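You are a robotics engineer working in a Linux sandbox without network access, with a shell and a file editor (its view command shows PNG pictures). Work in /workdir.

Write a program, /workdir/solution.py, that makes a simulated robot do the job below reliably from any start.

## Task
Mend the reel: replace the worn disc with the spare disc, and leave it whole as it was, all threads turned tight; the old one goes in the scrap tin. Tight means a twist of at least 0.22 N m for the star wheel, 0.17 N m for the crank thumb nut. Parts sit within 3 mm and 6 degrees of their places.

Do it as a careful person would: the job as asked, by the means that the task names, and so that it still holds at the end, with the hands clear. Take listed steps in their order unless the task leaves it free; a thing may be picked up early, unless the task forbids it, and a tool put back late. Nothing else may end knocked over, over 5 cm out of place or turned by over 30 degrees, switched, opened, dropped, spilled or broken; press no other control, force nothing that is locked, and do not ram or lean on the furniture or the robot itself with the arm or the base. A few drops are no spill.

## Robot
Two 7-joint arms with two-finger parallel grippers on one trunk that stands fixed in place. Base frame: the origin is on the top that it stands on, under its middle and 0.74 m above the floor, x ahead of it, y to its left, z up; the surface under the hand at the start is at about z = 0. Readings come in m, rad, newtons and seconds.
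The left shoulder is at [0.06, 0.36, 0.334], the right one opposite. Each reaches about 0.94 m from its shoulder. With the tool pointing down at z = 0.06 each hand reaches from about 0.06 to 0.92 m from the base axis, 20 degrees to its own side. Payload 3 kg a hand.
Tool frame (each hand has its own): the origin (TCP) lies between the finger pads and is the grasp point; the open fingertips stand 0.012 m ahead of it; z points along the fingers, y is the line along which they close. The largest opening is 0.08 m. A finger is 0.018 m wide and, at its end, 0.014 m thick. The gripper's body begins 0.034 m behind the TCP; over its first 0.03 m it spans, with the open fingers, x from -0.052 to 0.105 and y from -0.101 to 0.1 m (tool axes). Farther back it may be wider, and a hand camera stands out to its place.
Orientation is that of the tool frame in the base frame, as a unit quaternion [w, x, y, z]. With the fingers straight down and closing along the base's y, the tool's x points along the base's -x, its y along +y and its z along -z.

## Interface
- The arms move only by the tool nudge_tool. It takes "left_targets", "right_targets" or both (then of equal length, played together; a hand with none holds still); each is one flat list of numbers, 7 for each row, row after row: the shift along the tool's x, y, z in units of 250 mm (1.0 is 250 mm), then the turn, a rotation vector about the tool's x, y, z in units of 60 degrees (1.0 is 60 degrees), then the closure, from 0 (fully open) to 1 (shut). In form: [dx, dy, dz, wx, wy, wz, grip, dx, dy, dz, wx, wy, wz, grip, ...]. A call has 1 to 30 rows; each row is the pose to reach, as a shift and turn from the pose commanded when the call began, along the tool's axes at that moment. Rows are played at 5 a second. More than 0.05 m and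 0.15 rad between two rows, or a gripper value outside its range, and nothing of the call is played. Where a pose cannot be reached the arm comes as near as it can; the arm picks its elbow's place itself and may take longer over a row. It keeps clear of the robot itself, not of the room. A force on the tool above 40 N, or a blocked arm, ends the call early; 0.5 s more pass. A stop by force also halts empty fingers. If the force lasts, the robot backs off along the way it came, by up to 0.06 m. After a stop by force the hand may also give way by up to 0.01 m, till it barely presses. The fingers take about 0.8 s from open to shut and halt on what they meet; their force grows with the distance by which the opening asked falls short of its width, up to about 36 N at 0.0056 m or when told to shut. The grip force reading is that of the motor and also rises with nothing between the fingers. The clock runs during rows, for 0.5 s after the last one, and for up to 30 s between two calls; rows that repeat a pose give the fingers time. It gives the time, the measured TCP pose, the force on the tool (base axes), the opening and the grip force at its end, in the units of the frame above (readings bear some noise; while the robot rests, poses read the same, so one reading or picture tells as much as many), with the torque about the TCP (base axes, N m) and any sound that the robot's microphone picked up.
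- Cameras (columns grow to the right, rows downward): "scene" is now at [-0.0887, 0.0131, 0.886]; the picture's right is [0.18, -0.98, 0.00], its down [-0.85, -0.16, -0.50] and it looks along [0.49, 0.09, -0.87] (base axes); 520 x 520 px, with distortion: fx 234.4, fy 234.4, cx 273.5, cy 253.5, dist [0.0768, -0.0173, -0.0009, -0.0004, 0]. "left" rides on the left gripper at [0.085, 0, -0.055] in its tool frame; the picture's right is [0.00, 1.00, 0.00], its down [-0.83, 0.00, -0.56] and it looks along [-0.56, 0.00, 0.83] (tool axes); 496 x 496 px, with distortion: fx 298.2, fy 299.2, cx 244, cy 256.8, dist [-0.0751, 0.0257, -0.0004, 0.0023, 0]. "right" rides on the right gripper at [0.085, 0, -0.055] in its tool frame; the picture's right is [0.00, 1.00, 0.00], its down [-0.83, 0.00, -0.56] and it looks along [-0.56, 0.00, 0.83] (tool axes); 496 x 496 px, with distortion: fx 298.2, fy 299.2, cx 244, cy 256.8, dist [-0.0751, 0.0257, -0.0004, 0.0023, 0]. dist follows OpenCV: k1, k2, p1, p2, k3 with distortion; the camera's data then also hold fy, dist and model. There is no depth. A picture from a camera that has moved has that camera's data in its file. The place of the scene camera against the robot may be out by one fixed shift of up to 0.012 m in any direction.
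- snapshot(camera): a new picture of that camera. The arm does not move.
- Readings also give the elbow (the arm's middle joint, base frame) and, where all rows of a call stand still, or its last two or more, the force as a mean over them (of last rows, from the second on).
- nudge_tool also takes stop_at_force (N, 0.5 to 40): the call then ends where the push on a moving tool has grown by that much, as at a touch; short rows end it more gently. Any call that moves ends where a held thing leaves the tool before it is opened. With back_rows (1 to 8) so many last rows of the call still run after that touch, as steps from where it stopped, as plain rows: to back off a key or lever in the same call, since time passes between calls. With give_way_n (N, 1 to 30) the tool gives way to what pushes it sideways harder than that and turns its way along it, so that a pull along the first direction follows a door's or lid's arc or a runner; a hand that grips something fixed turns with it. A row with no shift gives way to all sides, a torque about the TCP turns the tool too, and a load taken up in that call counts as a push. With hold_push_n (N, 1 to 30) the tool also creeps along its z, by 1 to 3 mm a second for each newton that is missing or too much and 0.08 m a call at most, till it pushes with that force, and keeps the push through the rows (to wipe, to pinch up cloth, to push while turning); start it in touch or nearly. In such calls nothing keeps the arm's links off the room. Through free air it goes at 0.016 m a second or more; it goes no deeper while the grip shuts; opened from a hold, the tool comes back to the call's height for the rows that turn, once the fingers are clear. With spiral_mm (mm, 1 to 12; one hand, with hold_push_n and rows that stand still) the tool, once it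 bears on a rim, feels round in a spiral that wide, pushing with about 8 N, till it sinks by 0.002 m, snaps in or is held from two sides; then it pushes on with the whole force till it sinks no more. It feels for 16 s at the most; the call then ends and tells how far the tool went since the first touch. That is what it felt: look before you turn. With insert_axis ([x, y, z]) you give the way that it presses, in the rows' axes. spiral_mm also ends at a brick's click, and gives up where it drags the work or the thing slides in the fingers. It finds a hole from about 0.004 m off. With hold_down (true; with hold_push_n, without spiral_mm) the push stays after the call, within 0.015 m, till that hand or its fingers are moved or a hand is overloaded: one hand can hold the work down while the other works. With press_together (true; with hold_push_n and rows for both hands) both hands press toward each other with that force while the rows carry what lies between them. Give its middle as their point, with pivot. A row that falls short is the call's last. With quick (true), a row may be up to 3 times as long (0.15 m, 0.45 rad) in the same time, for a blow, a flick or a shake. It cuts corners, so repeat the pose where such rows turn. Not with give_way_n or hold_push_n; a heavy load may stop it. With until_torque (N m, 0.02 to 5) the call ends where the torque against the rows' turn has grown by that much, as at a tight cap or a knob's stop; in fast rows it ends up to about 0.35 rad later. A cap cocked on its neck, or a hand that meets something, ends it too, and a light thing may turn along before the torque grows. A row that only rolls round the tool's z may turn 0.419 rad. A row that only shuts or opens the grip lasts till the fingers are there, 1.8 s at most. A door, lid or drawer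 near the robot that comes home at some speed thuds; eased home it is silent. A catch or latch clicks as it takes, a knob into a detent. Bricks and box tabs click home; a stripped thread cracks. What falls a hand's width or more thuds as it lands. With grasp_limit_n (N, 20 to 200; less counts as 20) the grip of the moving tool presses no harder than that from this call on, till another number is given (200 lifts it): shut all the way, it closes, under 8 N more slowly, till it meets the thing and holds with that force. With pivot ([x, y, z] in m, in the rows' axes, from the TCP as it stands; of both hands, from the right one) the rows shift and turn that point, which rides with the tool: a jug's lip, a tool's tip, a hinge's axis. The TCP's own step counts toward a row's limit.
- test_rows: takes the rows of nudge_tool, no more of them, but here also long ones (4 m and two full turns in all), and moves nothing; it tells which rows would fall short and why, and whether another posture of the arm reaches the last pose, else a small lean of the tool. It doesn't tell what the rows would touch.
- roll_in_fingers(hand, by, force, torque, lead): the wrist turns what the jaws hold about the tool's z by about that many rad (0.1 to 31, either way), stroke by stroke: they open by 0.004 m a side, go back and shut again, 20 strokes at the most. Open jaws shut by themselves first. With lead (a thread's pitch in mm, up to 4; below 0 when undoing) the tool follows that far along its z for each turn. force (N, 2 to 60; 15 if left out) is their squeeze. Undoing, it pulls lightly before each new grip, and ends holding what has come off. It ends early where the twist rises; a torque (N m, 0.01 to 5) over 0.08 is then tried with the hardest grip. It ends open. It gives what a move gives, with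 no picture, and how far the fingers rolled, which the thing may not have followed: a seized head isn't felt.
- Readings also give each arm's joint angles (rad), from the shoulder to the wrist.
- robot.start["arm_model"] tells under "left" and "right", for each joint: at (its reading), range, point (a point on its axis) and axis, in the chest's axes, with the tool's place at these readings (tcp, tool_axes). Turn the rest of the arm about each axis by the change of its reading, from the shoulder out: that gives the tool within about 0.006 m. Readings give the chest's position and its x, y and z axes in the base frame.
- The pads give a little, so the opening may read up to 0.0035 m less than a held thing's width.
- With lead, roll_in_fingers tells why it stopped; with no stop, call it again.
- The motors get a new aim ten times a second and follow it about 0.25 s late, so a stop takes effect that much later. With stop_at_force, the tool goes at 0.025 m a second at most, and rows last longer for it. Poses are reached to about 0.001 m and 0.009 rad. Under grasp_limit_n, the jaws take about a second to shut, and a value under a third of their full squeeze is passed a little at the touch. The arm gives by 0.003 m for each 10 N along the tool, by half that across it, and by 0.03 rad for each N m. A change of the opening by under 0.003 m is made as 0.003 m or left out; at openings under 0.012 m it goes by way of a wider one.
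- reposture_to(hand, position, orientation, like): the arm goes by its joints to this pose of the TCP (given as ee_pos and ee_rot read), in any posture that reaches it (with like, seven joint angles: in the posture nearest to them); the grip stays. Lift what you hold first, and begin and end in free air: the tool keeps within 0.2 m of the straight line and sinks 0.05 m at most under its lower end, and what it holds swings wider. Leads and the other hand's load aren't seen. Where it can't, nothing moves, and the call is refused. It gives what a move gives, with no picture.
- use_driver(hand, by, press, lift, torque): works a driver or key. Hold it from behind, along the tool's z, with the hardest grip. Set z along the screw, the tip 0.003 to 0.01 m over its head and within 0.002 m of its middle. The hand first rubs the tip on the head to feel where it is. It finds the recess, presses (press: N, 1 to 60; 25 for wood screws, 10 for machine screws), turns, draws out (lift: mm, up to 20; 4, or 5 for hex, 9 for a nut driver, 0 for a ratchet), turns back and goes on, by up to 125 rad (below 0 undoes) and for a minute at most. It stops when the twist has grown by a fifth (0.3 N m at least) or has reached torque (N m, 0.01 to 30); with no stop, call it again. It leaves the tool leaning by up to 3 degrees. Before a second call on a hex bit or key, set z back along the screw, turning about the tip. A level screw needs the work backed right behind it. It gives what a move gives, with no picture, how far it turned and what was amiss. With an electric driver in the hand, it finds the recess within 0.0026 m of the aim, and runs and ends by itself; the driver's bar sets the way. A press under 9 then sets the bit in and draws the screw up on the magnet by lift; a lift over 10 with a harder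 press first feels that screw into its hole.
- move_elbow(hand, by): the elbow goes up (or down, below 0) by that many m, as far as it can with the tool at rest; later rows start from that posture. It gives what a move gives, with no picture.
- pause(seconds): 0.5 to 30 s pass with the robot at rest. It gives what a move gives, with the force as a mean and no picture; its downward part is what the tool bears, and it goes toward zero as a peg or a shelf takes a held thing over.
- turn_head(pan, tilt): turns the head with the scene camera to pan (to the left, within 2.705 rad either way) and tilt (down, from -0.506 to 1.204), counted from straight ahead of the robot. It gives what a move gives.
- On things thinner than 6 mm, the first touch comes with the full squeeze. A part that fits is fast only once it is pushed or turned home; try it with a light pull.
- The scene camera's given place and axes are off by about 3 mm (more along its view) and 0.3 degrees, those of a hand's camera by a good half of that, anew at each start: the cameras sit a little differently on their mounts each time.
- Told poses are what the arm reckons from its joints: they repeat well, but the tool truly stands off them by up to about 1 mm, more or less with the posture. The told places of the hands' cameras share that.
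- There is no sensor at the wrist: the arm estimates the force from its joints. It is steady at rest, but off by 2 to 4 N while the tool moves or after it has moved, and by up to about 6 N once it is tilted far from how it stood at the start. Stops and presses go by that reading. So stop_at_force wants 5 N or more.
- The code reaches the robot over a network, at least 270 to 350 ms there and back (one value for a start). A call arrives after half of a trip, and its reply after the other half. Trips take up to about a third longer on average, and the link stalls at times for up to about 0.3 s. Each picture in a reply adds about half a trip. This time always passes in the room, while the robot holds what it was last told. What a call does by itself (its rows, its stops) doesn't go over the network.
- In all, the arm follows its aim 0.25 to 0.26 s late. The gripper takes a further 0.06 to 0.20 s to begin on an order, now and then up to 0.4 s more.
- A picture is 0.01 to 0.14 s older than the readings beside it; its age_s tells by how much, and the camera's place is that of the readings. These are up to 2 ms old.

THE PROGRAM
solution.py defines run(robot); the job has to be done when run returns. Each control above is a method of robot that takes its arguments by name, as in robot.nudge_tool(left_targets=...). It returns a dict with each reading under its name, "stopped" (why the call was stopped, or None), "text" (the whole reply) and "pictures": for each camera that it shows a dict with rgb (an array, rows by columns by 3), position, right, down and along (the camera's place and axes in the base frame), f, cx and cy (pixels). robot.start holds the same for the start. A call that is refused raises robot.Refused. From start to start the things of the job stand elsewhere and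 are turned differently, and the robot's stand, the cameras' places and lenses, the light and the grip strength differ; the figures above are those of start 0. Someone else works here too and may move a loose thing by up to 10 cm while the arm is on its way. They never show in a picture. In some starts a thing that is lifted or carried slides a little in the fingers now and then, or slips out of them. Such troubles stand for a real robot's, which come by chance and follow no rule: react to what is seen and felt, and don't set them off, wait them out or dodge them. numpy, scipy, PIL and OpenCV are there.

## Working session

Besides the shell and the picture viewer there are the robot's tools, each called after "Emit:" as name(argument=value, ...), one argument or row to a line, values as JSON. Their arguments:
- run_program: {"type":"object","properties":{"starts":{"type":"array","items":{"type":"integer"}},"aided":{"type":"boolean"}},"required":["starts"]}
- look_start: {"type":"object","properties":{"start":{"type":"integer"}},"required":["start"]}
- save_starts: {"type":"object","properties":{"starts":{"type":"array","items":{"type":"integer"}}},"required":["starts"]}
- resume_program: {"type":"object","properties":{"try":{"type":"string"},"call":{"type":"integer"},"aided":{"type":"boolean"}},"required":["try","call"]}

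Start 0 reads:
t: 0.0
left_ee_pos: [0.4711, 0.2354, 0.4083]
left_ee_rot: [0.0, 0.0, 1.0, 0.001]
left_force: [0.1, 0.0, -0.1]
left_torque: [0.01, 0.01, -0.01]
left_opening: 0.0799
left_finger_force: 0.1
left_joint angles: [0.093, -0.414, 0.176, 2.293, 0.073, 1.257, 0.232]
left_elbow: [0.006, 0.35, 0.6561]
right_ee_pos: [0.5384, -0.1457, 0.4312]
right_ee_rot: [0.0, 0.001, 1.0, 0.001]
right_force: [0.0, 0.1, -0.3]
right_torque: [0.0, 0.01, 0.01]
right_opening: 0.0799
right_finger_force: 0.1
right_joint angles: [0.325, -0.12, 0.091, 1.953, 0.012, 1.307, 0.414]
right_elbow: [0.099, -0.3389, 0.658]
chest position: [0.0001, -0.0001, 0.334]
chest axes: [[1.0, 0.0, 0.0], [0.0, 1.0, 0.0], [0.0, 0.0, 1.0]]
head pan, tilt: [0.182, 1.049]
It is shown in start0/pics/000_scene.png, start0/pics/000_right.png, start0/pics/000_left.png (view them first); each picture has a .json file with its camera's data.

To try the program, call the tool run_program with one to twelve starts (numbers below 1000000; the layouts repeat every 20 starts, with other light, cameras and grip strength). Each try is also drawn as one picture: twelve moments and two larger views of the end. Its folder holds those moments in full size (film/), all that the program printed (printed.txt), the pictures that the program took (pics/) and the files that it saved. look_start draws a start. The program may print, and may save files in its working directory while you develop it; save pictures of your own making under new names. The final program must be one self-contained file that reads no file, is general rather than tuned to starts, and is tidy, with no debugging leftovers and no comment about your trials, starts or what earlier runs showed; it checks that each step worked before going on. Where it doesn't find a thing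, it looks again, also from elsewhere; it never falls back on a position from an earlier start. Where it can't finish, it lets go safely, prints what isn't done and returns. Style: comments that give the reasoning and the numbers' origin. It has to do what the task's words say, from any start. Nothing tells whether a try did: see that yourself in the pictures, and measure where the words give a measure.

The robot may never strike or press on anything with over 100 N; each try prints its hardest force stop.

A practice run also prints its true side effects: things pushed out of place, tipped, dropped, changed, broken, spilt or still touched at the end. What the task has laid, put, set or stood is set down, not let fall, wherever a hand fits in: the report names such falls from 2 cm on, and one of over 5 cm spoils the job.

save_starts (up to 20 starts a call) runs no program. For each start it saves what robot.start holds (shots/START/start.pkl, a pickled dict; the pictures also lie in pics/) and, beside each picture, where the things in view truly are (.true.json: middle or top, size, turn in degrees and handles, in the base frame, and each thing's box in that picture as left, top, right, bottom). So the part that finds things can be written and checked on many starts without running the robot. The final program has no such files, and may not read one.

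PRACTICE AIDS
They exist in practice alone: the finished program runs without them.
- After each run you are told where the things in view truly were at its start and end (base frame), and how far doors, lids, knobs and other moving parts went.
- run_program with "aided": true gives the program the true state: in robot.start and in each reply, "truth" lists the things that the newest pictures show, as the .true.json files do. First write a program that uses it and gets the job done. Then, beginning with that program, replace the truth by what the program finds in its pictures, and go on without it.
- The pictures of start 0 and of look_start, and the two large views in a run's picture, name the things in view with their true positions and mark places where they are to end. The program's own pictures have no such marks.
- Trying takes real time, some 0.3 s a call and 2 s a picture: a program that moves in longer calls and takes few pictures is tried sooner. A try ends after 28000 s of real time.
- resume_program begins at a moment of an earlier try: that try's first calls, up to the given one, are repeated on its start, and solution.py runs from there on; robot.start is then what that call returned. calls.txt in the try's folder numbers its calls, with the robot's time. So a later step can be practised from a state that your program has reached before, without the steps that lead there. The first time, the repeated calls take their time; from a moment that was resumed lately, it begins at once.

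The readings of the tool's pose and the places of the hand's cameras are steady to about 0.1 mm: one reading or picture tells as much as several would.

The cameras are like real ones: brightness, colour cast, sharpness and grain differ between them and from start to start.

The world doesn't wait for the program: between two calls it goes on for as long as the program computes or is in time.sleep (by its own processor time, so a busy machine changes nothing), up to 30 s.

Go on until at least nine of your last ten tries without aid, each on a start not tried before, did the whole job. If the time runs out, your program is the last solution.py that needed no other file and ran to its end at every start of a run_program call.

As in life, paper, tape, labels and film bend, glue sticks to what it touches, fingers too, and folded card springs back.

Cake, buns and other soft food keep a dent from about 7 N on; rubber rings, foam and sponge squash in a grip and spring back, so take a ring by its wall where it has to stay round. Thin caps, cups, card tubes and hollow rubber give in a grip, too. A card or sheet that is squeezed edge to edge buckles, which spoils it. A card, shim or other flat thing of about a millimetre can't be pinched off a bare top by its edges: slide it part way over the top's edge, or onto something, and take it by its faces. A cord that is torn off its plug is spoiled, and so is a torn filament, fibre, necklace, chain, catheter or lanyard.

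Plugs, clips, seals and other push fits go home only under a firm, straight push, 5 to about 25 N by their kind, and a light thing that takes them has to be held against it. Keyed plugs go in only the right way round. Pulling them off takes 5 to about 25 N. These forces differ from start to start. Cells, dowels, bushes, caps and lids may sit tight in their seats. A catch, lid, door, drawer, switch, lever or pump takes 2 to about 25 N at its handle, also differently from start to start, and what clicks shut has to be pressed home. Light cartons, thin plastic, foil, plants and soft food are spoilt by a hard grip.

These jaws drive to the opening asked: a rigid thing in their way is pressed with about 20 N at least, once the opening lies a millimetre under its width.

```bash
cd /workdir; ls -laR . | head -50; cat start0/pics/*.json; nproc; free -g; python3 -c "import cv2, scipy, numpy; print(cv2.__version__, scipy.__version__, numpy.__version__)"
```

```text
.:
total 16
drwxr-xr-x  4 agent agent 4096 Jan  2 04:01 .
drwxr-xr-x 22 root  root  4096 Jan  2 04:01 ..
drwxr-xr-x  2 agent agent 4096 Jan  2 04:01 pics
drwxr-xr-x  3 agent agent 4096 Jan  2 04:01 start0

./pics:
total 8
drwxr-xr-x 2 agent agent 4096 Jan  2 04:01 .
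drwxr-xr-x 4 agent agent 4096 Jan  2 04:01 ..

./start0:
total 12
drwxr-xr-x 3 agent agent 4096 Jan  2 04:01 .
drwxr-xr-x 4 agent agent 4096 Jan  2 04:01 ..
drwxr-xr-x 2 agent agent 4096 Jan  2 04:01 pics

./start0/pics:
total 1032
drwxr-xr-x 2 agent agent   4096 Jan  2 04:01 .
drwxr-xr-x 3 agent agent   4096 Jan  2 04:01 ..
-rw-r--r-- 1 agent agent    275 Jan  1  1970 000_left.json
-rw-r--r-- 1 agent agent 316957 Jan  1  1970 000_left.png
-rw-r--r-- 1 agent agent    270 Jan  1  1970 000_right.json
-rw-r--r-- 1 agent agent 288779 Jan  1  1970 000_right.png
-rw-r--r-- 1 agent agent    278 Jan  1  1970 000_scene.json
-rw-r--r-- 1 agent agent 424589 Jan  1  1970 000_scene.png
{"position": [0.3848, 0.2345, 0.4619], "right": [-0.0005, 1.0, 0.0014], "down": [0.8262, -0.0004, 0.5634], "along": [0.5634, 0.0015, -0.8262], "f": 298.2, "cx": 244.0, "cy": 256.8, "fy": 299.2, "dist": [-0.0751, 0.0257, -0.0004, 0.0023, 0], "model": "radial", "age_s": 0.033}{"position": [0.4537, -0.1447, 0.4865], "right": [0.0012, 1.0, 0.0009], "down": [0.8258, -0.0015, 0.564], "along": [0.564, 0.0, -0.8258], "f": 298.2, "cx": 244.0, "cy": 256.8, "fy": 299.2, "dist": [-0.0751, 0.0257, -0.0004, 0.0023, 0], "model": "radial", "age_s": 0.054}{"position": [-0.0887, 0.0131, 0.886], "right": [0.1809, -0.9835, 0.0], "down": [-0.8529, -0.1569, -0.4979], "along": [0.4897, 0.0901, -0.8673], "f": 234.4, "cx": 273.5, "cy": 253.5, "fy": 234.4, "dist": [0.0768, -0.0173, -0.0009, -0.0004, 0], "model": "radial", "age_s": 0.045}2
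               total        used        free      shared  buff/cache   available
Mem:               3           0           3           0           0           3
Swap:              0           0           0
4.12.0 1.16.1 2.3.5
```

View /workdir/start0/pics/000_scene.png

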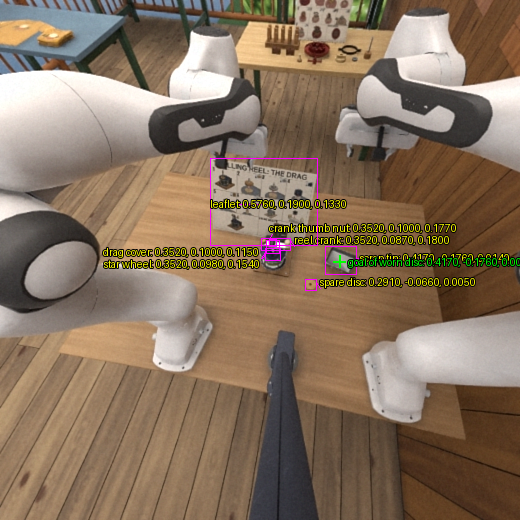

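View /workdir/start0/pics/000_right.png

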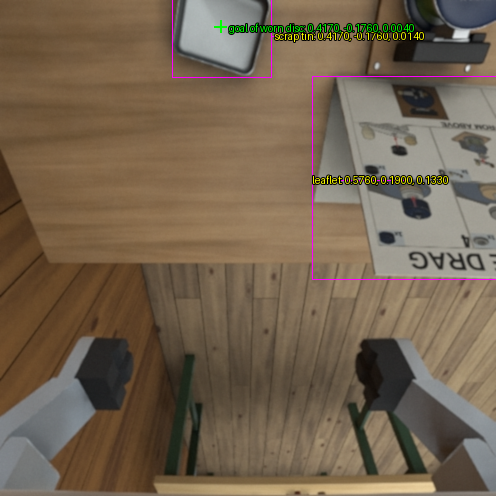

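View /workdir/start0/pics/000_left.png

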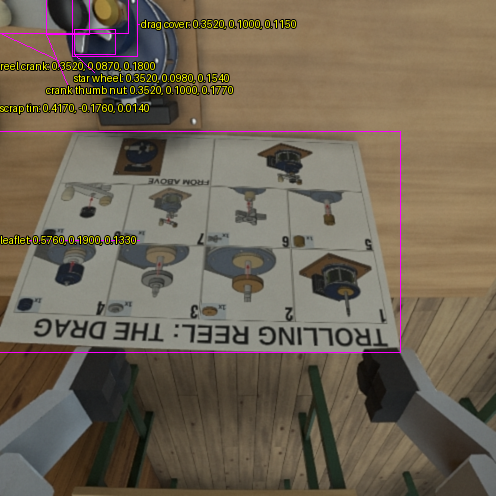

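Emit:
save_starts(
  starts=[0,1,2,3,4,5,6,7,8,9,10,11,12,13,14,15,16,17,18,19],
)

```text
shots/0: start.pkl, pics/000_scene.true.json, pics/000_right.true.json, pics/000_left.true.json
shots/1: start.pkl, pics/000_scene.true.json, pics/000_right.true.json, pics/000_left.true.json
shots/2: start.pkl, pics/000_scene.true.json, pics/000_right.true.json, pics/000_left.true.json
shots/3: start.pkl, pics/000_scene.true.json, pics/000_right.true.json, pics/000_left.true.json
shots/4: start.pkl, pics/000_scene.true.json, pics/000_right.true.json, pics/000_left.true.json
shots/5: start.pkl, pics/000_scene.true.json, pics/000_right.true.json, pics/000_left.true.json
shots/6: start.pkl, pics/000_scene.true.json, pics/000_right.true.json, pics/000_left.true.json
shots/7: start.pkl, pics/000_scene.true.json, pics/000_right.true.json, pics/000_left.true.json
shots/8: start.pkl, pics/000_scene.true.json, pics/000_right.true.json, pics/000_left.true.json
shots/9: start.pkl, pics/000_scene.true.json, pics/000_right.true.json, pics/000_left.true.json
shots/10: start.pkl, pics/000_scene.true.json, pics/000_right.true.json, pics/000_left.true.json
shots/11: start.pkl, pics/000_scene.true.json, pics/000_right.true.json, pics/000_left.true.json
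shots/12: start.pkl, pics/000_scene.true.json, pics/000_right.true.json, pics/000_left.true.json
shots/13: start.pkl, pics/000_scene.true.json, pics/000_right.true.json, pics/000_left.true.json
shots/14: start.pkl, pics/000_scene.true.json, pics/000_right.true.json, pics/000_left.true.json
shots/15: start.pkl, pics/000_scene.true.json, pics/000_right.true.json, pics/000_left.true.json
shots/16: start.pkl, pics/000_scene.true.json, pics/000_right.true.json, pics/000_left.true.json
shots/17: start.pkl, pics/000_scene.true.json, pics/000_right.true.json, pics/000_left.true.json
shots/18: start.pkl, pics/000_scene.true.json, pics/000_right.true.json, pics/000_left.true.json
shots/19: start.pkl, pics/000_scene.true.json, pics/000_right.true.json, pics/000_left.true.json
```

Emit:
look_start(
  start=1,
)

```text
t: 0.0
left_ee_pos: [0.4764, 0.2099, 0.4831]
left_ee_rot: [0.0, 0.0, 1.0, 0.0]
left_force: [-0.1, 0.1, 0.1]
left_torque: [0.0, -0.02, 0.0]
left_opening: 0.08
left_finger_force: 0.0
left_joint angles: [0.164, -0.374, 0.15, 2.07, 0.054, 1.442, 0.297]
left_elbow: [0.0191, 0.3539, 0.6581]
right_ee_pos: [0.5883, -0.2704, 0.3744]
right_ee_rot: [0.0, 0.0, 1.0, 0.0]
right_force: [0.2, 0.0, 0.3]
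right_torque: [-0.01, -0.05, 0.04]
right_opening: 0.08
right_finger_force: 0.0
right_joint angles: [0.087, -0.065, 0.079, 2.035, 0.005, 1.173, 0.164]
right_elbow: [0.121, -0.348, 0.655]
chest position: [0.0001, -0.0001, 0.334]
chest axes: [[1.0, 0.0, 0.0], [0.0, 1.0, 0.0], [0.0, 0.0, 1.0]]
head pan, tilt: [0.096, 0.986]
pictures: runs/002_start1/pics/000_scene.png, runs/002_start1/pics/000_right.png, runs/002_start1/pics/000_left.png
```

```bash
cd /workdir; ls shots/0 shots/0/pics runs/*; cat shots/0/pics/000_scene.true.json; echo; python3 -c "
import pickle
d=pickle.load(open('shots/0/start.pkl','rb'))
for k,v in d.items():
    if k=='pictures':
        for c,p in v.items(): print(c,{a:(b if a!='rgb' else b.shape) for a,b in p.items()})
    else: print(k,repr(v))
"
```

```text
runs/002_start1:
pics

shots/0:
pics
start.pkl

shots/0/pics:
000_left.json
000_left.png
000_left.true.json
000_right.json
000_right.png
000_right.true.json
000_scene.json
000_scene.png
000_scene.true.json
{"time_s": 0.0, "things": [{"name": "spare disc", "centre": [0.291, -0.066, 0.005], "size": [0.046, 0.046, 0.009], "yaw": 71.0, "tilt": 0, "foot_top_z": [0.0, 0.009], "box": [305, 279, 316, 290]}, {"name": "drag cover", "centre": [0.352, 0.1, 0.115], "size": [0.055, 0.054, 0.036], "yaw": -90.0, "tilt": 0, "foot_top_z": [0.097, 0.133], "box": [265, 248, 280, 260]}, {"name": "reel crank", "centre": [0.352, 0.087, 0.18], "size": [0.106, 0.022, 0.038], "yaw": -90.0, "tilt": 0, "foot_top_z": [0.161, 0.199], "box": [261, 238, 290, 250]}, {"name": "star wheel", "centre": [0.352, 0.098, 0.154], "size": [0.051, 0.053, 0.011], "yaw": -90.0, "tilt": 0, "foot_top_z": [0.149, 0.16], "box": [266, 240, 279, 253]}, {"name": "crank thumb nut", "centre": [0.352, 0.1, 0.177], "size": [0.025, 0.025, 0.016], "yaw":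 -90.0, "tilt": 0, "foot_top_z": [0.169, 0.185], "box": [269, 239, 276, 246]}, {"name": "troll scrap", "top": [0.417, -0.176, 0.004], "size": [0.104, 0.084], "yaw": -106.0}, {"name": "leaflet", "centre": [0.576, 0.19, 0.133], "size": [0.42, 0.193, 0.265], "yaw": -92.0, "tilt": 0, "foot_top_z": [0.0, 0.265], "box": [210, 158, 317, 245]}, {"name": "scrap tin", "centre": [0.417, -0.176, 0.014], "size": [0.11, 0.09, 0.028], "yaw": -106.0, "tilt": 0, "foot_top_z": [0.0, 0.028], "box": [325, 246, 356, 274]}]}
stopped None
text 't: 0.0\nleft_ee_pos: [0.4711, 0.2354, 0.4083]\nleft_ee_rot: [0.0, 0.0, 1.0, 0.001]\nleft_force: [0.1, 0.0, -0.1]\nleft_torque: [0.01, 0.01, -0.01]\nleft_opening: 0.0799\nleft_finger_force: 0.1\nleft_joint angles: [0.093, -0.414, 0.176, 2.293, 0.073, 1.257, 0.232]\nleft_elbow: [0.006, 0.35, 0.6561]\nright_ee_pos: [0.5384, -0.1457, 0.4312]\nright_ee_rot: [0.0, 0.001, 1.0, 0.001]\nright_force: [0.0, 0.1, -0.3]\nright_torque: [0.0, 0.01, 0.01]\nright_opening: 0.0799\nright_finger_force: 0.1\nright_joint angles: [0.325, -0.12, 0.091, 1.953, 0.012, 1.307, 0.414]\nright_elbow: [0.099, -0.3389, 0.658]\nchest position: [0.0001, -0.0001, 0.334]\nchest axes: [[1.0, 0.0, 0.0], [0.0, 1.0, 0.0], [0.0, 0.0, 1.0]]\nhead pan, tilt: [0.182, 1.049]'
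t 0.0
left_ee_pos [0.4711, 0.2354, 0.4083]
left_ee_rot [0.0, 0.0, 1.0, 0.001]
left_force [0.1, 0.0, -0.1]
left_torque [0.01, 0.01, -0.01]
left_opening 0.0799
left_finger_force 0.1
left_joint angles [0.093, -0.414, 0.176, 2.293, 0.073, 1.257, 0.232]
left_elbow [0.006, 0.35, 0.6561]
right_ee_pos [0.5384, -0.1457, 0.4312]
right_ee_rot [0.0, 0.001, 1.0, 0.001]
right_force [0.0, 0.1, -0.3]
right_torque [0.0, 0.01, 0.01]
right_opening 0.0799
right_finger_force 0.1
right_joint angles [0.325, -0.12, 0.091, 1.953, 0.012, 1.307, 0.414]
right_elbow [0.099, -0.3389, 0.658]
chest position [0.0001, -0.0001, 0.334]
chest axes [[1.0, 0.0, 0.0], [0.0, 1.0, 0.0], [0.0, 0.0, 1.0]]
head pan, tilt [0.182, 1.049]
scene {'position': array([-0.0887,  0.0131,  0.886 ]), 'right': array([ 0.1809, -0.9835,  0.    ]), 'down': array([-0.8529, -0.1569, -0.4979]), 'along': array([ 0.4897,  0.0901, -0.8673]), 'f': 234.4, 'cx': 273.5, 'cy': 253.5, 'fy': 234.4, 'dist': array([ 0.0768, -0.0173, -0.0009, -0.0004,  0.    ]), 'model': 'radial', 'age_s': 0.045, 'rgb': (520, 520, 3)}
right {'position': array([ 0.4537, -0.1447,  0.4865]), 'right': array([1.2e-03, 1.0e+00, 9.0e-04]), 'down': array([ 0.8258, -0.0015,  0.564 ]), 'along': array([ 0.564 ,  0.    , -0.8258]), 'f': 298.2, 'cx': 244.0, 'cy': 256.8, 'fy': 299.2, 'dist': array([-0.0751,  0.0257, -0.0004,  0.0023,  0.    ]), 'model': 'radial', 'age_s': 0.054, 'rgb': (496, 496, 3)}
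left {'position': array([0.3848, 0.2345, 0.4619]), 'right': array([-5.0e-04,  1.0e+00,  1.4e-03]), 'down': array([ 8.262e-01, -4.000e-04,  5.634e-01]), 'along': array([ 0.5634,  0.0015, -0.8262]), 'f': 298.2, 'cx': 244.0, 'cy': 256.8, 'fy': 299.2, 'dist': array([-0.0751,  0.0257, -0.0004,  0.0023,  0.    ]), 'model': 'radial', 'age_s': 0.033, 'rgb': (496, 496, 3)}
arm_model {'left': {'at': [0.09163, -0.41312, 0.17628, 2.29354, 0.07243, 1.25699, 0.23126], 'range': [[-2.86234, 2.86234], [-1.72788, 1.72788], [-2.86234, 2.86234], [0.10472, 3.03687], [-2.86234, 2.86234], [-0.57596, 3.12414], [-3.64774, 2.07694]], 'point': [[0.06, 0.36, 0.0], [0.06, 0.36, 0.0], [-0.0664, 0.3716, 0.2894], [0.0064, 0.3504, 0.3221], [0.3853, 0.2552, 0.2815], [0.3853, 0.2552, 0.2815], [0.4709, 0.2353, 0.1744]], 'axis': [[0.0, 0.0, -1.0], [0.0916, 0.9958, 0.0], [0.3998, -0.0368, -0.9158], [0.2501, 0.9657, 0.0704], [-0.9258, 0.2172, 0.3094], [0.2289, 0.9734, 0.0016], [0.0003, -0.0017, 1.0]], 'slides': [False, False, False, False, False, False, False], 'tcp': [0.4709, 0.2354, 0.0744], 'tool_axes': [[-1.0, -0.0003, 0.0003], [-0.0003, 1.0, 0.0017], [-0.0003, 0.0017, -1.0]]}, 'right': {'at': [0.32463, -0.12095, 0.09111, 1.95302, 0.01187, 1.30812, 0.41347], 'range': [[-2.86234, 2.86234], [-1.72788, 1.72788], [-2.86234, 2.86234], [0.10472, 3.03687], [-2.86234, 2.86234], [-0.57596, 3.12414], [-3.64774, 2.07694]], 'point': [[0.06, -0.36, 0.0], [0.06, -0.36, 0.0], [0.0239, -0.3722, 0.3137], [0.0988, -0.339, 0.3236], [0.4578, -0.1811, 0.304], [0.4578, -0.1811, 0.304], [0.5385, -0.1458, 0.1971]], 'axis': [[0.0, 0.0, 1.0], [-0.3189, 0.9478, 0.0], [-0.1144, -0.0385, 0.9927], [-0.4031, 0.9151, -0.011], [0.8851, 0.3869, -0.2587], [-0.4004, 0.9164, 0.0005], [0.0008, 0.0009, -1.0]], 'slides': [False, False, False, False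, False, False, False], 'tcp': [0.5386, -0.1457, 0.0971], 'tool_axes': [[-1.0, 0.0015, -0.0008], [0.0015, 1.0, 0.0009], [0.0008, 0.0009, -1.0]]}}
```

View /workdir/runs/002_start1/pics/000_scene.png

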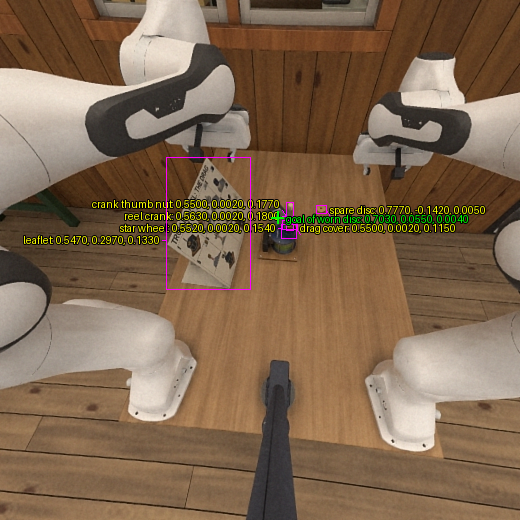

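```bash
cd /workdir; cat > tab.py <<'E'
import json,pickle,glob
for s in range(20):
    T={}
    for c in ['scene','left','right']:
        for t in json.load(open(f'shots/{s}/pics/000_{c}.true.json'))['things']:
            T[t['name']]=t
    d=pickle.load(open(f'shots/{s}/start.pkl','rb'))
    print('==',s,d['left_ee_pos'],d['right_ee_pos'],d['chest position'],d['head pan, tilt'],d['pictures']['scene']['position'], d['pictures']['scene']['f'], d['pictures']['left']['f'],d['pictures']['left']['rgb'].shape)
    for n,t in sorted(T.items()):
        print('   ',n,t.get('centre',t.get('top')),t['size'],t['yaw'],t.get('foot_top_z'))
E
python3 tab.py
```

```text
== 0 [0.4711, 0.2354, 0.4083] [0.5384, -0.1457, 0.4312] [0.0001, -0.0001, 0.334] [0.182, 1.049] [-0.0887  0.0131  0.886 ] 234.4 298.2 (496, 496, 3)
    crank thumb nut [0.352, 0.1, 0.177] [0.025, 0.025, 0.016] -90.0 [0.169, 0.185]
    drag cover [0.352, 0.1, 0.115] [0.055, 0.054, 0.036] -90.0 [0.097, 0.133]
    leaflet [0.576, 0.19, 0.133] [0.42, 0.193, 0.265] -92.0 [0.0, 0.265]
    reel crank [0.352, 0.087, 0.18] [0.106, 0.022, 0.038] -90.0 [0.161, 0.199]
    scrap tin [0.417, -0.176, 0.014] [0.11, 0.09, 0.028] -106.0 [0.0, 0.028]
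    spare disc [0.291, -0.066, 0.005] [0.046, 0.046, 0.009] 71.0 [0.0, 0.009]
    star wheel [0.352, 0.098, 0.154] [0.051, 0.053, 0.011] -90.0 [0.149, 0.16]
    troll scrap [0.417, -0.176, 0.004] [0.104, 0.084] -106.0 None
== 1 [0.4764, 0.2099, 0.4831] [0.5883, -0.2704, 0.3744] [0.0001, -0.0001, 0.334] [0.096, 0.986] [-0.0833  0.0074  0.8907] 253.2 298.2 (496, 496, 3)
    crank thumb nut [0.55, 0.002, 0.177] [0.025, 0.025, 0.016] 0.0 [0.169, 0.185]
    drag cover [0.55, 0.002, 0.115] [0.055, 0.054, 0.036] 0.0 [0.097, 0.133]
    leaflet [0.547, 0.297, 0.133] [0.42, 0.193, 0.265] -3.0 [0.0, 0.265]
    reel crank [0.563, 0.002, 0.18] [0.106, 0.022, 0.038] 0.0 [0.161, 0.199]
    spacer sleeve [0.55, 0.002, 0.141] [0.018, 0.018, 0.016] 0.0 [0.133, 0.149]
    spare disc [0.777, -0.142, 0.005] [0.046, 0.046, 0.009] -66.0 [0.0, 0.009]
    star wheel [0.552, 0.002, 0.154] [0.051, 0.053, 0.011] 0.0 [0.149, 0.16]
    troll scrap [0.703, 0.055, 0.004] [0.104, 0.084] -143.0 None
== 2 [0.5676, 0.2144, 0.4645] [0.4933, -0.1785, 0.3909] [-0.0, -0.0001, 0.334] [0.03, 0.902] [-0.0772  0.0025  0.8975] 247.2 298.2 (496, 496, 3)
    crank thumb nut [0.55, 0.002, 0.177] [0.025, 0.025, 0.016] 0.0 [0.169, 0.185]
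    drag cover [0.55, 0.002, 0.115] [0.055, 0.054, 0.036] 0.0 [0.097, 0.133]
    leaflet [0.465, 0.312, 0.133] [0.42, 0.193, 0.265] 3.0 [0.0, 0.265]
    reel crank [0.563, 0.002, 0.18] [0.106, 0.022, 0.038] 0.0 [0.161, 0.199]
    spacer sleeve [0.55, 0.002, 0.141] [0.018, 0.018, 0.016] 0.0 [0.133, 0.149]
    spare disc [0.554, -0.118, 0.005] [0.046, 0.046, 0.009] -75.0 [0.0, 0.009]
    star wheel [0.552, 0.002, 0.154] [0.051, 0.053, 0.011] 0.0 [0.149, 0.16]
    troll scrap [0.753, -0.048, 0.004] [0.104, 0.084] 172.0 None
== 3 [0.5073, 0.2849, 0.4722] [0.6112, -0.203, 0.4088] [-0.0001, -0.0, 0.334] [0.091, 1.107] [-0.0922  0.0062  0.882 ] 245.5 298.2 (496, 496, 3)
    crank thumb nut [0.352, 0.1, 0.177] [0.025, 0.025, 0.016] -90.0 [0.169, 0.185]
    drag cover [0.352, 0.1, 0.115] [0.055, 0.054, 0.036] -90.0 [0.097, 0.133]
    leaflet [0.619, -0.011, 0.133] [0.42, 0.193, 0.265] -99.0 [0.0, 0.265]
    reel crank [0.352, 0.087, 0.18] [0.106, 0.022, 0.038] -90.0 [0.161, 0.199]
    spare disc [0.207, -0.069, 0.005] [0.046, 0.046, 0.009] 92.0 [0.0, 0.009]
    star wheel [0.352, 0.098, 0.154] [0.051, 0.053, 0.011] -90.0 [0.149, 0.16]
    troll scrap [0.406, -0.123, 0.004] [0.104, 0.084] -111.0 None
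== 4 [0.537, 0.2734, 0.3993] [0.5759, -0.3116, 0.441] [0.0, -0.0001, 0.334] [-0.22, 0.997] [-0.0855 -0.0166  0.8898] 213.6 298.2 (496, 496, 3)
    crank thumb nut [0.55, 0.002, 0.177] [0.025, 0.025, 0.016] 0.0 [0.169, 0.185]
    drag cover [0.55, 0.002, 0.115] [0.055, 0.054, 0.036] 0.0 [0.097, 0.133]
    leaflet [0.642, 0.305, 0.133] [0.42, 0.193, 0.265] 2.0 [0.0, 0.265]
    reel crank [0.563, 0.002, 0.18] [0.106, 0.022, 0.038] 0.0 [0.161, 0.199]
    spacer sleeve [0.55, 0.002, 0.141] [0.018, 0.018, 0.016] 0.0 [0.133, 0.149]
    spare disc [0.699, -0.135, 0.005] [0.046, 0.046, 0.009] -60.0 [0.0, 0.009]
    star wheel [0.552, 0.002, 0.154] [0.051, 0.053, 0.011] 0.0 [0.149, 0.16]
    troll scrap [0.712, 0.055, 0.004] [0.104, 0.084] 11.0 None
== 5 [0.4633, 0.2702, 0.4444] [0.5435, -0.1734, 0.4321] [0.0001, -0.0002, 0.334] [0.216, 1.011] [-0.0865  0.0163  0.8888] 210.4 298.2 (496, 496, 3)
    crank thumb nut [0.352, 0.1, 0.177] [0.025, 0.025, 0.016] -90.0 [0.169, 0.185]
    drag cover [0.352, 0.1, 0.115] [0.055, 0.054, 0.036] -90.0 [0.097, 0.133]
    leaflet [0.65, 0.019, 0.133] [0.42, 0.193, 0.265] -96.0 [0.0, 0.265]
    reel crank [0.352, 0.087, 0.18] [0.106, 0.022, 0.038] -90.0 [0.161, 0.199]
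    spare disc [0.283, -0.096, 0.005] [0.046, 0.046, 0.009] 169.0 [0.0, 0.009]
    star wheel [0.352, 0.098, 0.154] [0.051, 0.053, 0.011] -90.0 [0.149, 0.16]
    troll scrap [0.424, -0.036, 0.004] [0.104, 0.084] -97.0 None
== 6 [0.5282, 0.1524, 0.4815] [0.4997, -0.1973, 0.4019] [-0.0, 0.0, 0.334] [-0.093, 0.88] [-0.0761 -0.0078  0.8993] 245.2 298.2 (496, 496, 3)
    crank thumb nut [0.55, 0.002, 0.177] [0.025, 0.025, 0.016] 0.0 [0.169, 0.185]
    drag cover [0.55, 0.002, 0.115] [0.055, 0.054, 0.036] 0.0 [0.097, 0.133]
    leaflet [0.539, 0.29, 0.133] [0.42, 0.193, 0.265] 4.0 [0.0, 0.265]
    reel crank [0.563, 0.002, 0.18] [0.106, 0.022, 0.038] 0.0 [0.161, 0.199]
    spacer sleeve [0.55, 0.002, 0.141] [0.018, 0.018, 0.016] 0.0 [0.133, 0.149]
    spare disc [0.607, -0.113, 0.005] [0.046, 0.046, 0.009] 160.0 [0.0, 0.009]
    star wheel [0.552, 0.002, 0.154] [0.051, 0.053, 0.011] 0.0 [0.149, 0.16]
    troll scrap [0.718, -0.011, 0.004] [0.104, 0.084] -12.0 None
== 7 [0.5563, 0.3824, 0.4172] [0.629, -0.1377, 0.4527] [-0.0001, 0.0001, 0.3339] [0.003, 1.201] [-9.98e-02  2.00e-04  8.76e-01] 261.8 298.2 (496, 496, 3)
    crank thumb nut [0.352, 0.1, 0.177] [0.025, 0.025, 0.016] -90.0 [0.169, 0.185]
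    drag cover [0.352, 0.1, 0.115] [0.055, 0.054, 0.036] -90.0 [0.097, 0.133]
    leaflet [0.62, 0.01, 0.133] [0.42, 0.193, 0.265] -75.0 [0.0, 0.265]
    reel crank [0.352, 0.087, 0.18] [0.106, 0.022, 0.038] -90.0 [0.161, 0.199]
    spare disc [0.272, 0.026, 0.005] [0.046, 0.046, 0.009] 23.0 [0.0, 0.009]
    star wheel [0.352, 0.098, 0.154] [0.051, 0.053, 0.011] -90.0 [0.149, 0.16]
    troll scrap [0.256, -0.161, 0.004] [0.104, 0.084] -147.0 None
== 8 [0.5828, 0.3625, 0.481] [0.4807, -0.0687, 0.3836] [-0.0001, -0.0001, 0.3342] [-0.127, 1.136] [-0.095  -0.0083  0.88  ] 197.7 298.2 (496, 496, 3)
    crank thumb nut [0.302, 0.15, 0.177] [0.025, 0.025, 0.016] -90.0 [0.169, 0.185]
    drag cover [0.302, 0.15, 0.115] [0.055, 0.054, 0.036] -90.0 [0.097, 0.133]
    leaflet [0.559, 0.063, 0.133] [0.42, 0.193, 0.265] -88.0 [0.0, 0.265]
    reel crank [0.302, 0.137, 0.18] [0.106, 0.022, 0.038] -90.0 [0.161, 0.199]
    scrap tin [0.31, -0.026, 0.014] [0.11, 0.09, 0.028] 117.0 [0.0, 0.028]
    spare disc [0.304, -0.159, 0.005] [0.046, 0.046, 0.009] 125.0 [0.0, 0.009]
    star wheel [0.302, 0.148, 0.154] [0.051, 0.053, 0.011] -90.0 [0.149, 0.16]
    troll scrap [0.31, -0.026, 0.004] [0.104, 0.084] 117.0 None
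== 9 [0.4324, 0.3822, 0.3878] [0.6258, -0.1156, 0.3785] [-0.0001, 0.0, 0.334] [-0.01, 1.084] [-9.020e-02 -7.000e-04  8.835e-01] 208.5 298.2 (496, 496, 3)
    crank thumb nut [0.302, 0.15, 0.177] [0.025, 0.025, 0.016] -90.0 [0.169, 0.185]
    drag cover [0.302, 0.15, 0.115] [0.055, 0.054, 0.036] -90.0 [0.097, 0.133]
    leaflet [0.572, 0.197, 0.133] [0.42, 0.193, 0.265] -86.0 [0.0, 0.265]
    reel crank [0.302, 0.137, 0.18] [0.106, 0.022, 0.038] -90.0 [0.161, 0.199]
    scrap tin [0.378, -0.116, 0.014] [0.11, 0.09, 0.028] -75.0 [0.0, 0.028]
    spare disc [0.332, 0.005, 0.005] [0.046, 0.046, 0.009] -41.0 [0.0, 0.009]
    star wheel [0.302, 0.148, 0.154] [0.051, 0.053, 0.011] -90.0 [0.149, 0.16]
    troll scrap [0.378, -0.116, 0.004] [0.104, 0.084] -75.0 None
== 10 [0.5201, 0.272, 0.4647] [0.6341, -0.1548, 0.4573] [-0.0, -0.0, 0.334] [0.0, 1.093] [-9.090e-02  1.000e-04  8.829e-01] 212.2 298.2 (496, 496, 3)
    crank thumb nut [0.352, 0.1, 0.177] [0.025, 0.025, 0.016] -90.0 [0.169, 0.185]
    drag cover [0.352, 0.1, 0.115] [0.055, 0.054, 0.036] -90.0 [0.097, 0.133]
    leaflet [0.62, 0.169, 0.133] [0.42, 0.193, 0.265] -94.0 [0.0, 0.265]
    reel crank [0.352, 0.087, 0.18] [0.106, 0.022, 0.038] -90.0 [0.161, 0.199]
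    spare disc [0.258, -0.078, 0.005] [0.046, 0.046, 0.009] 153.0 [0.0, 0.009]
    star wheel [0.352, 0.098, 0.154] [0.051, 0.053, 0.011] -90.0 [0.149, 0.16]
    troll scrap [0.387, -0.055, 0.004] [0.104, 0.084] 122.0 None
== 11 [0.5167, 0.404, 0.4637] [0.5663, -0.1026, 0.4829] [0.0001, 0.0001, 0.334] [-0.012, 1.079] [-0.0898 -0.0009  0.8839] 236.8 298.2 (496, 496, 3)
    crank thumb nut [0.352, 0.1, 0.177] [0.025, 0.025, 0.016] -90.0 [0.169, 0.185]
    drag cover [0.352, 0.1, 0.115] [0.055, 0.054, 0.036] -90.0 [0.097, 0.133]
    reel crank [0.352, 0.087, 0.18] [0.106, 0.022, 0.038] -90.0 [0.161, 0.199]
    spare disc [0.282, 0.08, 0.005] [0.046, 0.046, 0.009] 166.0 [0.0, 0.009]
    star wheel [0.352, 0.098, 0.154] [0.051, 0.053, 0.011] -90.0 [0.149, 0.16]
    troll scrap [0.365, -0.131, 0.004] [0.104, 0.084] -166.0 None
== 12 [0.4918, 0.4943, 0.3752] [0.5287, -0.0839, 0.3945] [-0.0002, -0.0, 0.334] [0.164, 1.126] [-0.0944  0.0109  0.8807] 256.2 298.2 (496, 496, 3)
    crank thumb nut [0.352, 0.2, 0.177] [0.025, 0.025, 0.016] -90.0 [0.169, 0.185]
    drag cover [0.352, 0.2, 0.115] [0.055, 0.054, 0.036] -90.0 [0.097, 0.133]
    leaflet [0.622, 0.323, 0.133] [0.42, 0.193, 0.265] -97.0 [0.0, 0.265]
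    reel crank [0.352, 0.187, 0.18] [0.106, 0.022, 0.038] -90.0 [0.161, 0.199]
    spare disc [0.414, 0.0, 0.005] [0.046, 0.046, 0.009] -119.0 [0.0, 0.009]
    star wheel [0.352, 0.198, 0.154] [0.051, 0.053, 0.011] -90.0 [0.149, 0.16]
    troll scrap [0.247, -0.135, 0.004] [0.104, 0.084] -29.0 None
== 13 [0.5348, 0.2764, 0.3916] [0.5853, -0.2356, 0.3882] [0.0002, -0.0002, 0.3339] [0.159, 1.089] [-0.0914  0.0109  0.8833] 197.3 298.2 (496, 496, 3)
    crank thumb nut [0.352, 0.1, 0.177] [0.025, 0.025, 0.016] -90.0 [0.169, 0.185]
    drag cover [0.352, 0.1, 0.115] [0.055, 0.054, 0.036] -90.0 [0.097, 0.133]
    leaflet [0.657, 0.139, 0.133] [0.42, 0.193, 0.265] -89.0 [0.0, 0.265]
    reel crank [0.352, 0.087, 0.18] [0.106, 0.022, 0.038] -90.0 [0.161, 0.199]
    scrap tin [0.443, -0.056, 0.014] [0.11, 0.09, 0.028] 98.0 [0.0, 0.028]
    spare disc [0.32, -0.103, 0.005] [0.046, 0.046, 0.009] -94.0 [0.0, 0.009]
    star wheel [0.352, 0.098, 0.154] [0.051, 0.053, 0.011] -90.0 [0.149, 0.16]
    troll scrap [0.443, -0.056, 0.004] [0.104, 0.084] 98.0 None
== 14 [0.6229, 0.2129, 0.3807] [0.5354, -0.2278, 0.4239] [-0.0001, -0.0, 0.3341] [-0.033, 0.831] [-0.0728 -0.0029  0.9035] 202.1 298.2 (496, 496, 3)
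    crank thumb nut [0.55, 0.002, 0.177] [0.025, 0.025, 0.016] 0.0 [0.169, 0.185]
    drag cover [0.55, 0.002, 0.115] [0.055, 0.054, 0.036] 0.0 [0.097, 0.133]
    leaflet [0.546, 0.27, 0.133] [0.42, 0.193, 0.265] -7.0 [0.0, 0.265]
    reel crank [0.563, 0.002, 0.18] [0.106, 0.022, 0.038] 0.0 [0.161, 0.199]
    spacer sleeve [0.55, 0.002, 0.141] [0.018, 0.018, 0.016] 0.0 [0.133, 0.149]
    spare disc [0.745, 0.009, 0.005] [0.046, 0.046, 0.009] -89.0 [0.0, 0.009]
    star wheel [0.552, 0.002, 0.154] [0.051, 0.053, 0.011] 0.0 [0.149, 0.16]
    troll scrap [0.879, -0.131, 0.004] [0.104, 0.084] 176.0 None
== 15 [0.555, 0.2869, 0.427] [0.6029, -0.2348, 0.4451] [0.0001, 0.0001, 0.334] [0.204, 0.986] [-0.0845  0.0157  0.8908] 233.8 298.2 (496, 496, 3)
    crank thumb nut [0.55, 0.002, 0.177] [0.025, 0.025, 0.016] 0.0 [0.169, 0.185]
    drag cover [0.55, 0.002, 0.115] [0.055, 0.054, 0.036] 0.0 [0.097, 0.133]
    leaflet [0.589, 0.256, 0.133] [0.42, 0.193, 0.265] -16.0 [0.0, 0.265]
    reel crank [0.563, 0.002, 0.18] [0.106, 0.022, 0.038] 0.0 [0.161, 0.199]
    spacer sleeve [0.55, 0.002, 0.141] [0.018, 0.018, 0.016] 0.0 [0.133, 0.149]
    spare disc [0.667, 0.029, 0.005] [0.046, 0.046, 0.009] 87.0 [0.0, 0.009]
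    star wheel [0.552, 0.002, 0.154] [0.051, 0.053, 0.011] 0.0 [0.149, 0.16]
    troll scrap [0.601, -0.104, 0.004] [0.104, 0.084] -156.0 None
== 16 [0.4653, 0.2956, 0.393] [0.5594, -0.13, 0.3924] [0.0002, -0.0001, 0.3339] [-0.028, 1.192] [-0.0991 -0.0016  0.8765] 259.4 298.2 (496, 496, 3)
    crank thumb nut [0.302, 0.15, 0.177] [0.025, 0.025, 0.016] -90.0 [0.169, 0.185]
    drag cover [0.302, 0.15, 0.115] [0.055, 0.054, 0.036] -90.0 [0.097, 0.133]
    leaflet [0.521, 0.271, 0.133] [0.42, 0.193, 0.265] -87.0 [0.0, 0.265]
    reel crank [0.302, 0.137, 0.18] [0.106, 0.022, 0.038] -90.0 [0.161, 0.199]
    scrap tin [0.409, -0.123, 0.014] [0.11, 0.09, 0.028] -114.0 [0.0, 0.028]
    spare disc [0.276, 0.002, 0.005] [0.046, 0.046, 0.009] -100.0 [0.0, 0.009]
    star wheel [0.302, 0.148, 0.154] [0.051, 0.053, 0.011] -90.0 [0.149, 0.16]
    troll scrap [0.409, -0.123, 0.004] [0.104, 0.084] -114.0 None
== 17 [0.5441, 0.1973, 0.4681] [0.4843, -0.2329, 0.4052] [0.0001, 0.0, 0.334] [0.079, 0.85] [-0.0741  0.0067  0.902 ] 267.8 298.2 (496, 496, 3)
    crank thumb nut [0.55, 0.002, 0.177] [0.025, 0.025, 0.016] 0.0 [0.169, 0.185]
    drag cover [0.55, 0.002, 0.115] [0.055, 0.054, 0.036] 0.0 [0.097, 0.133]
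    leaflet [0.53, 0.306, 0.133] [0.42, 0.193, 0.265] 4.0 [0.0, 0.265]
    reel crank [0.563, 0.002, 0.18] [0.106, 0.022, 0.038] 0.0 [0.161, 0.199]
    spacer sleeve [0.55, 0.002, 0.141] [0.018, 0.018, 0.016] 0.0 [0.133, 0.149]
    spare disc [0.719, -0.126, 0.005] [0.046, 0.046, 0.009] 104.0 [0.0, 0.009]
    star wheel [0.552, 0.002, 0.154] [0.051, 0.053, 0.011] 0.0 [0.149, 0.16]
    troll scrap [0.712, 0.086, 0.004] [0.104, 0.084] -172.0 None
== 18 [0.4356, 0.2864, 0.4809] [0.5186, -0.1343, 0.4086] [0.0001, 0.0001, 0.334] [-0.086, 1.183] [-0.0985 -0.0053  0.877 ] 196.3 298.2 (496, 496, 3)
    crank thumb nut [0.302, 0.05, 0.177] [0.025, 0.025, 0.016] -90.0 [0.169, 0.185]
    drag cover [0.302, 0.05, 0.115] [0.055, 0.054, 0.036] -90.0 [0.097, 0.133]
    leaflet [0.577, 0.157, 0.133] [0.42, 0.193, 0.265] -106.0 [0.0, 0.265]
    reel crank [0.302, 0.037, 0.18] [0.106, 0.022, 0.038] -90.0 [0.161, 0.199]
    spare disc [0.313, -0.058, 0.005] [0.046, 0.046, 0.009] 117.0 [0.0, 0.009]
    star wheel [0.302, 0.048, 0.154] [0.051, 0.053, 0.011] -90.0 [0.149, 0.16]
    troll scrap [0.172, 0.004, 0.004] [0.104, 0.084] 115.0 None
== 19 [0.5889, 0.26, 0.3936] [0.586, -0.2268, 0.4366] [0.0001, -0.0001, 0.3341] [-0.009, 1.077] [-8.96e-02 -6.00e-04  8.84e-01] 256.3 298.2 (496, 496, 3)
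    crank thumb nut [0.352, 0.1, 0.177] [0.025, 0.025, 0.016] -90.0 [0.169, 0.185]
    drag cover [0.352, 0.1, 0.115] [0.055, 0.054, 0.036] -90.0 [0.097, 0.133]
    leaflet [0.614, 0.1, 0.133] [0.42, 0.193, 0.265] -78.0 [0.0, 0.265]
    reel crank [0.352, 0.087, 0.18] [0.106, 0.022, 0.038] -90.0 [0.161, 0.199]
    spare disc [0.425, -0.081, 0.005] [0.046, 0.046, 0.009] 88.0 [0.0, 0.009]
    star wheel [0.352, 0.098, 0.154] [0.051, 0.053, 0.011] -90.0 [0.149, 0.16]
    troll scrap [0.313, -0.13, 0.004] [0.104, 0.084] 4.0 None
```

```bash
cd /workdir; python3 -c "
import pickle,numpy as np,cv2
ims=[pickle.load(open(f'shots/{s}/start.pkl','rb'))['pictures']['scene']['rgb'] for s in range(20)]
print([i.shape for i in ims])
ims=[cv2.resize(i[100:420,100:420],(400,400),interpolation=cv2.INTER_CUBIC) for i in ims]
m=np.vstack([np.hstack(ims[r*5:r*5+5]) for r in range(4)])
cv2.imwrite('pics/all_scene.png',m[...,::-1])
"
```

```text
[(520, 520, 3), (520, 520, 3), (520, 520, 3), (520, 520, 3), (520, 520, 3), (520, 520, 3), (520, 520, 3), (520, 520, 3), (520, 520, 3), (520, 520, 3), (520, 520, 3), (520, 520, 3), (520, 520, 3), (520, 520, 3), (520, 520, 3), (520, 520, 3), (520, 520, 3), (520, 520, 3), (520, 520, 3), (520, 520, 3)]
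```

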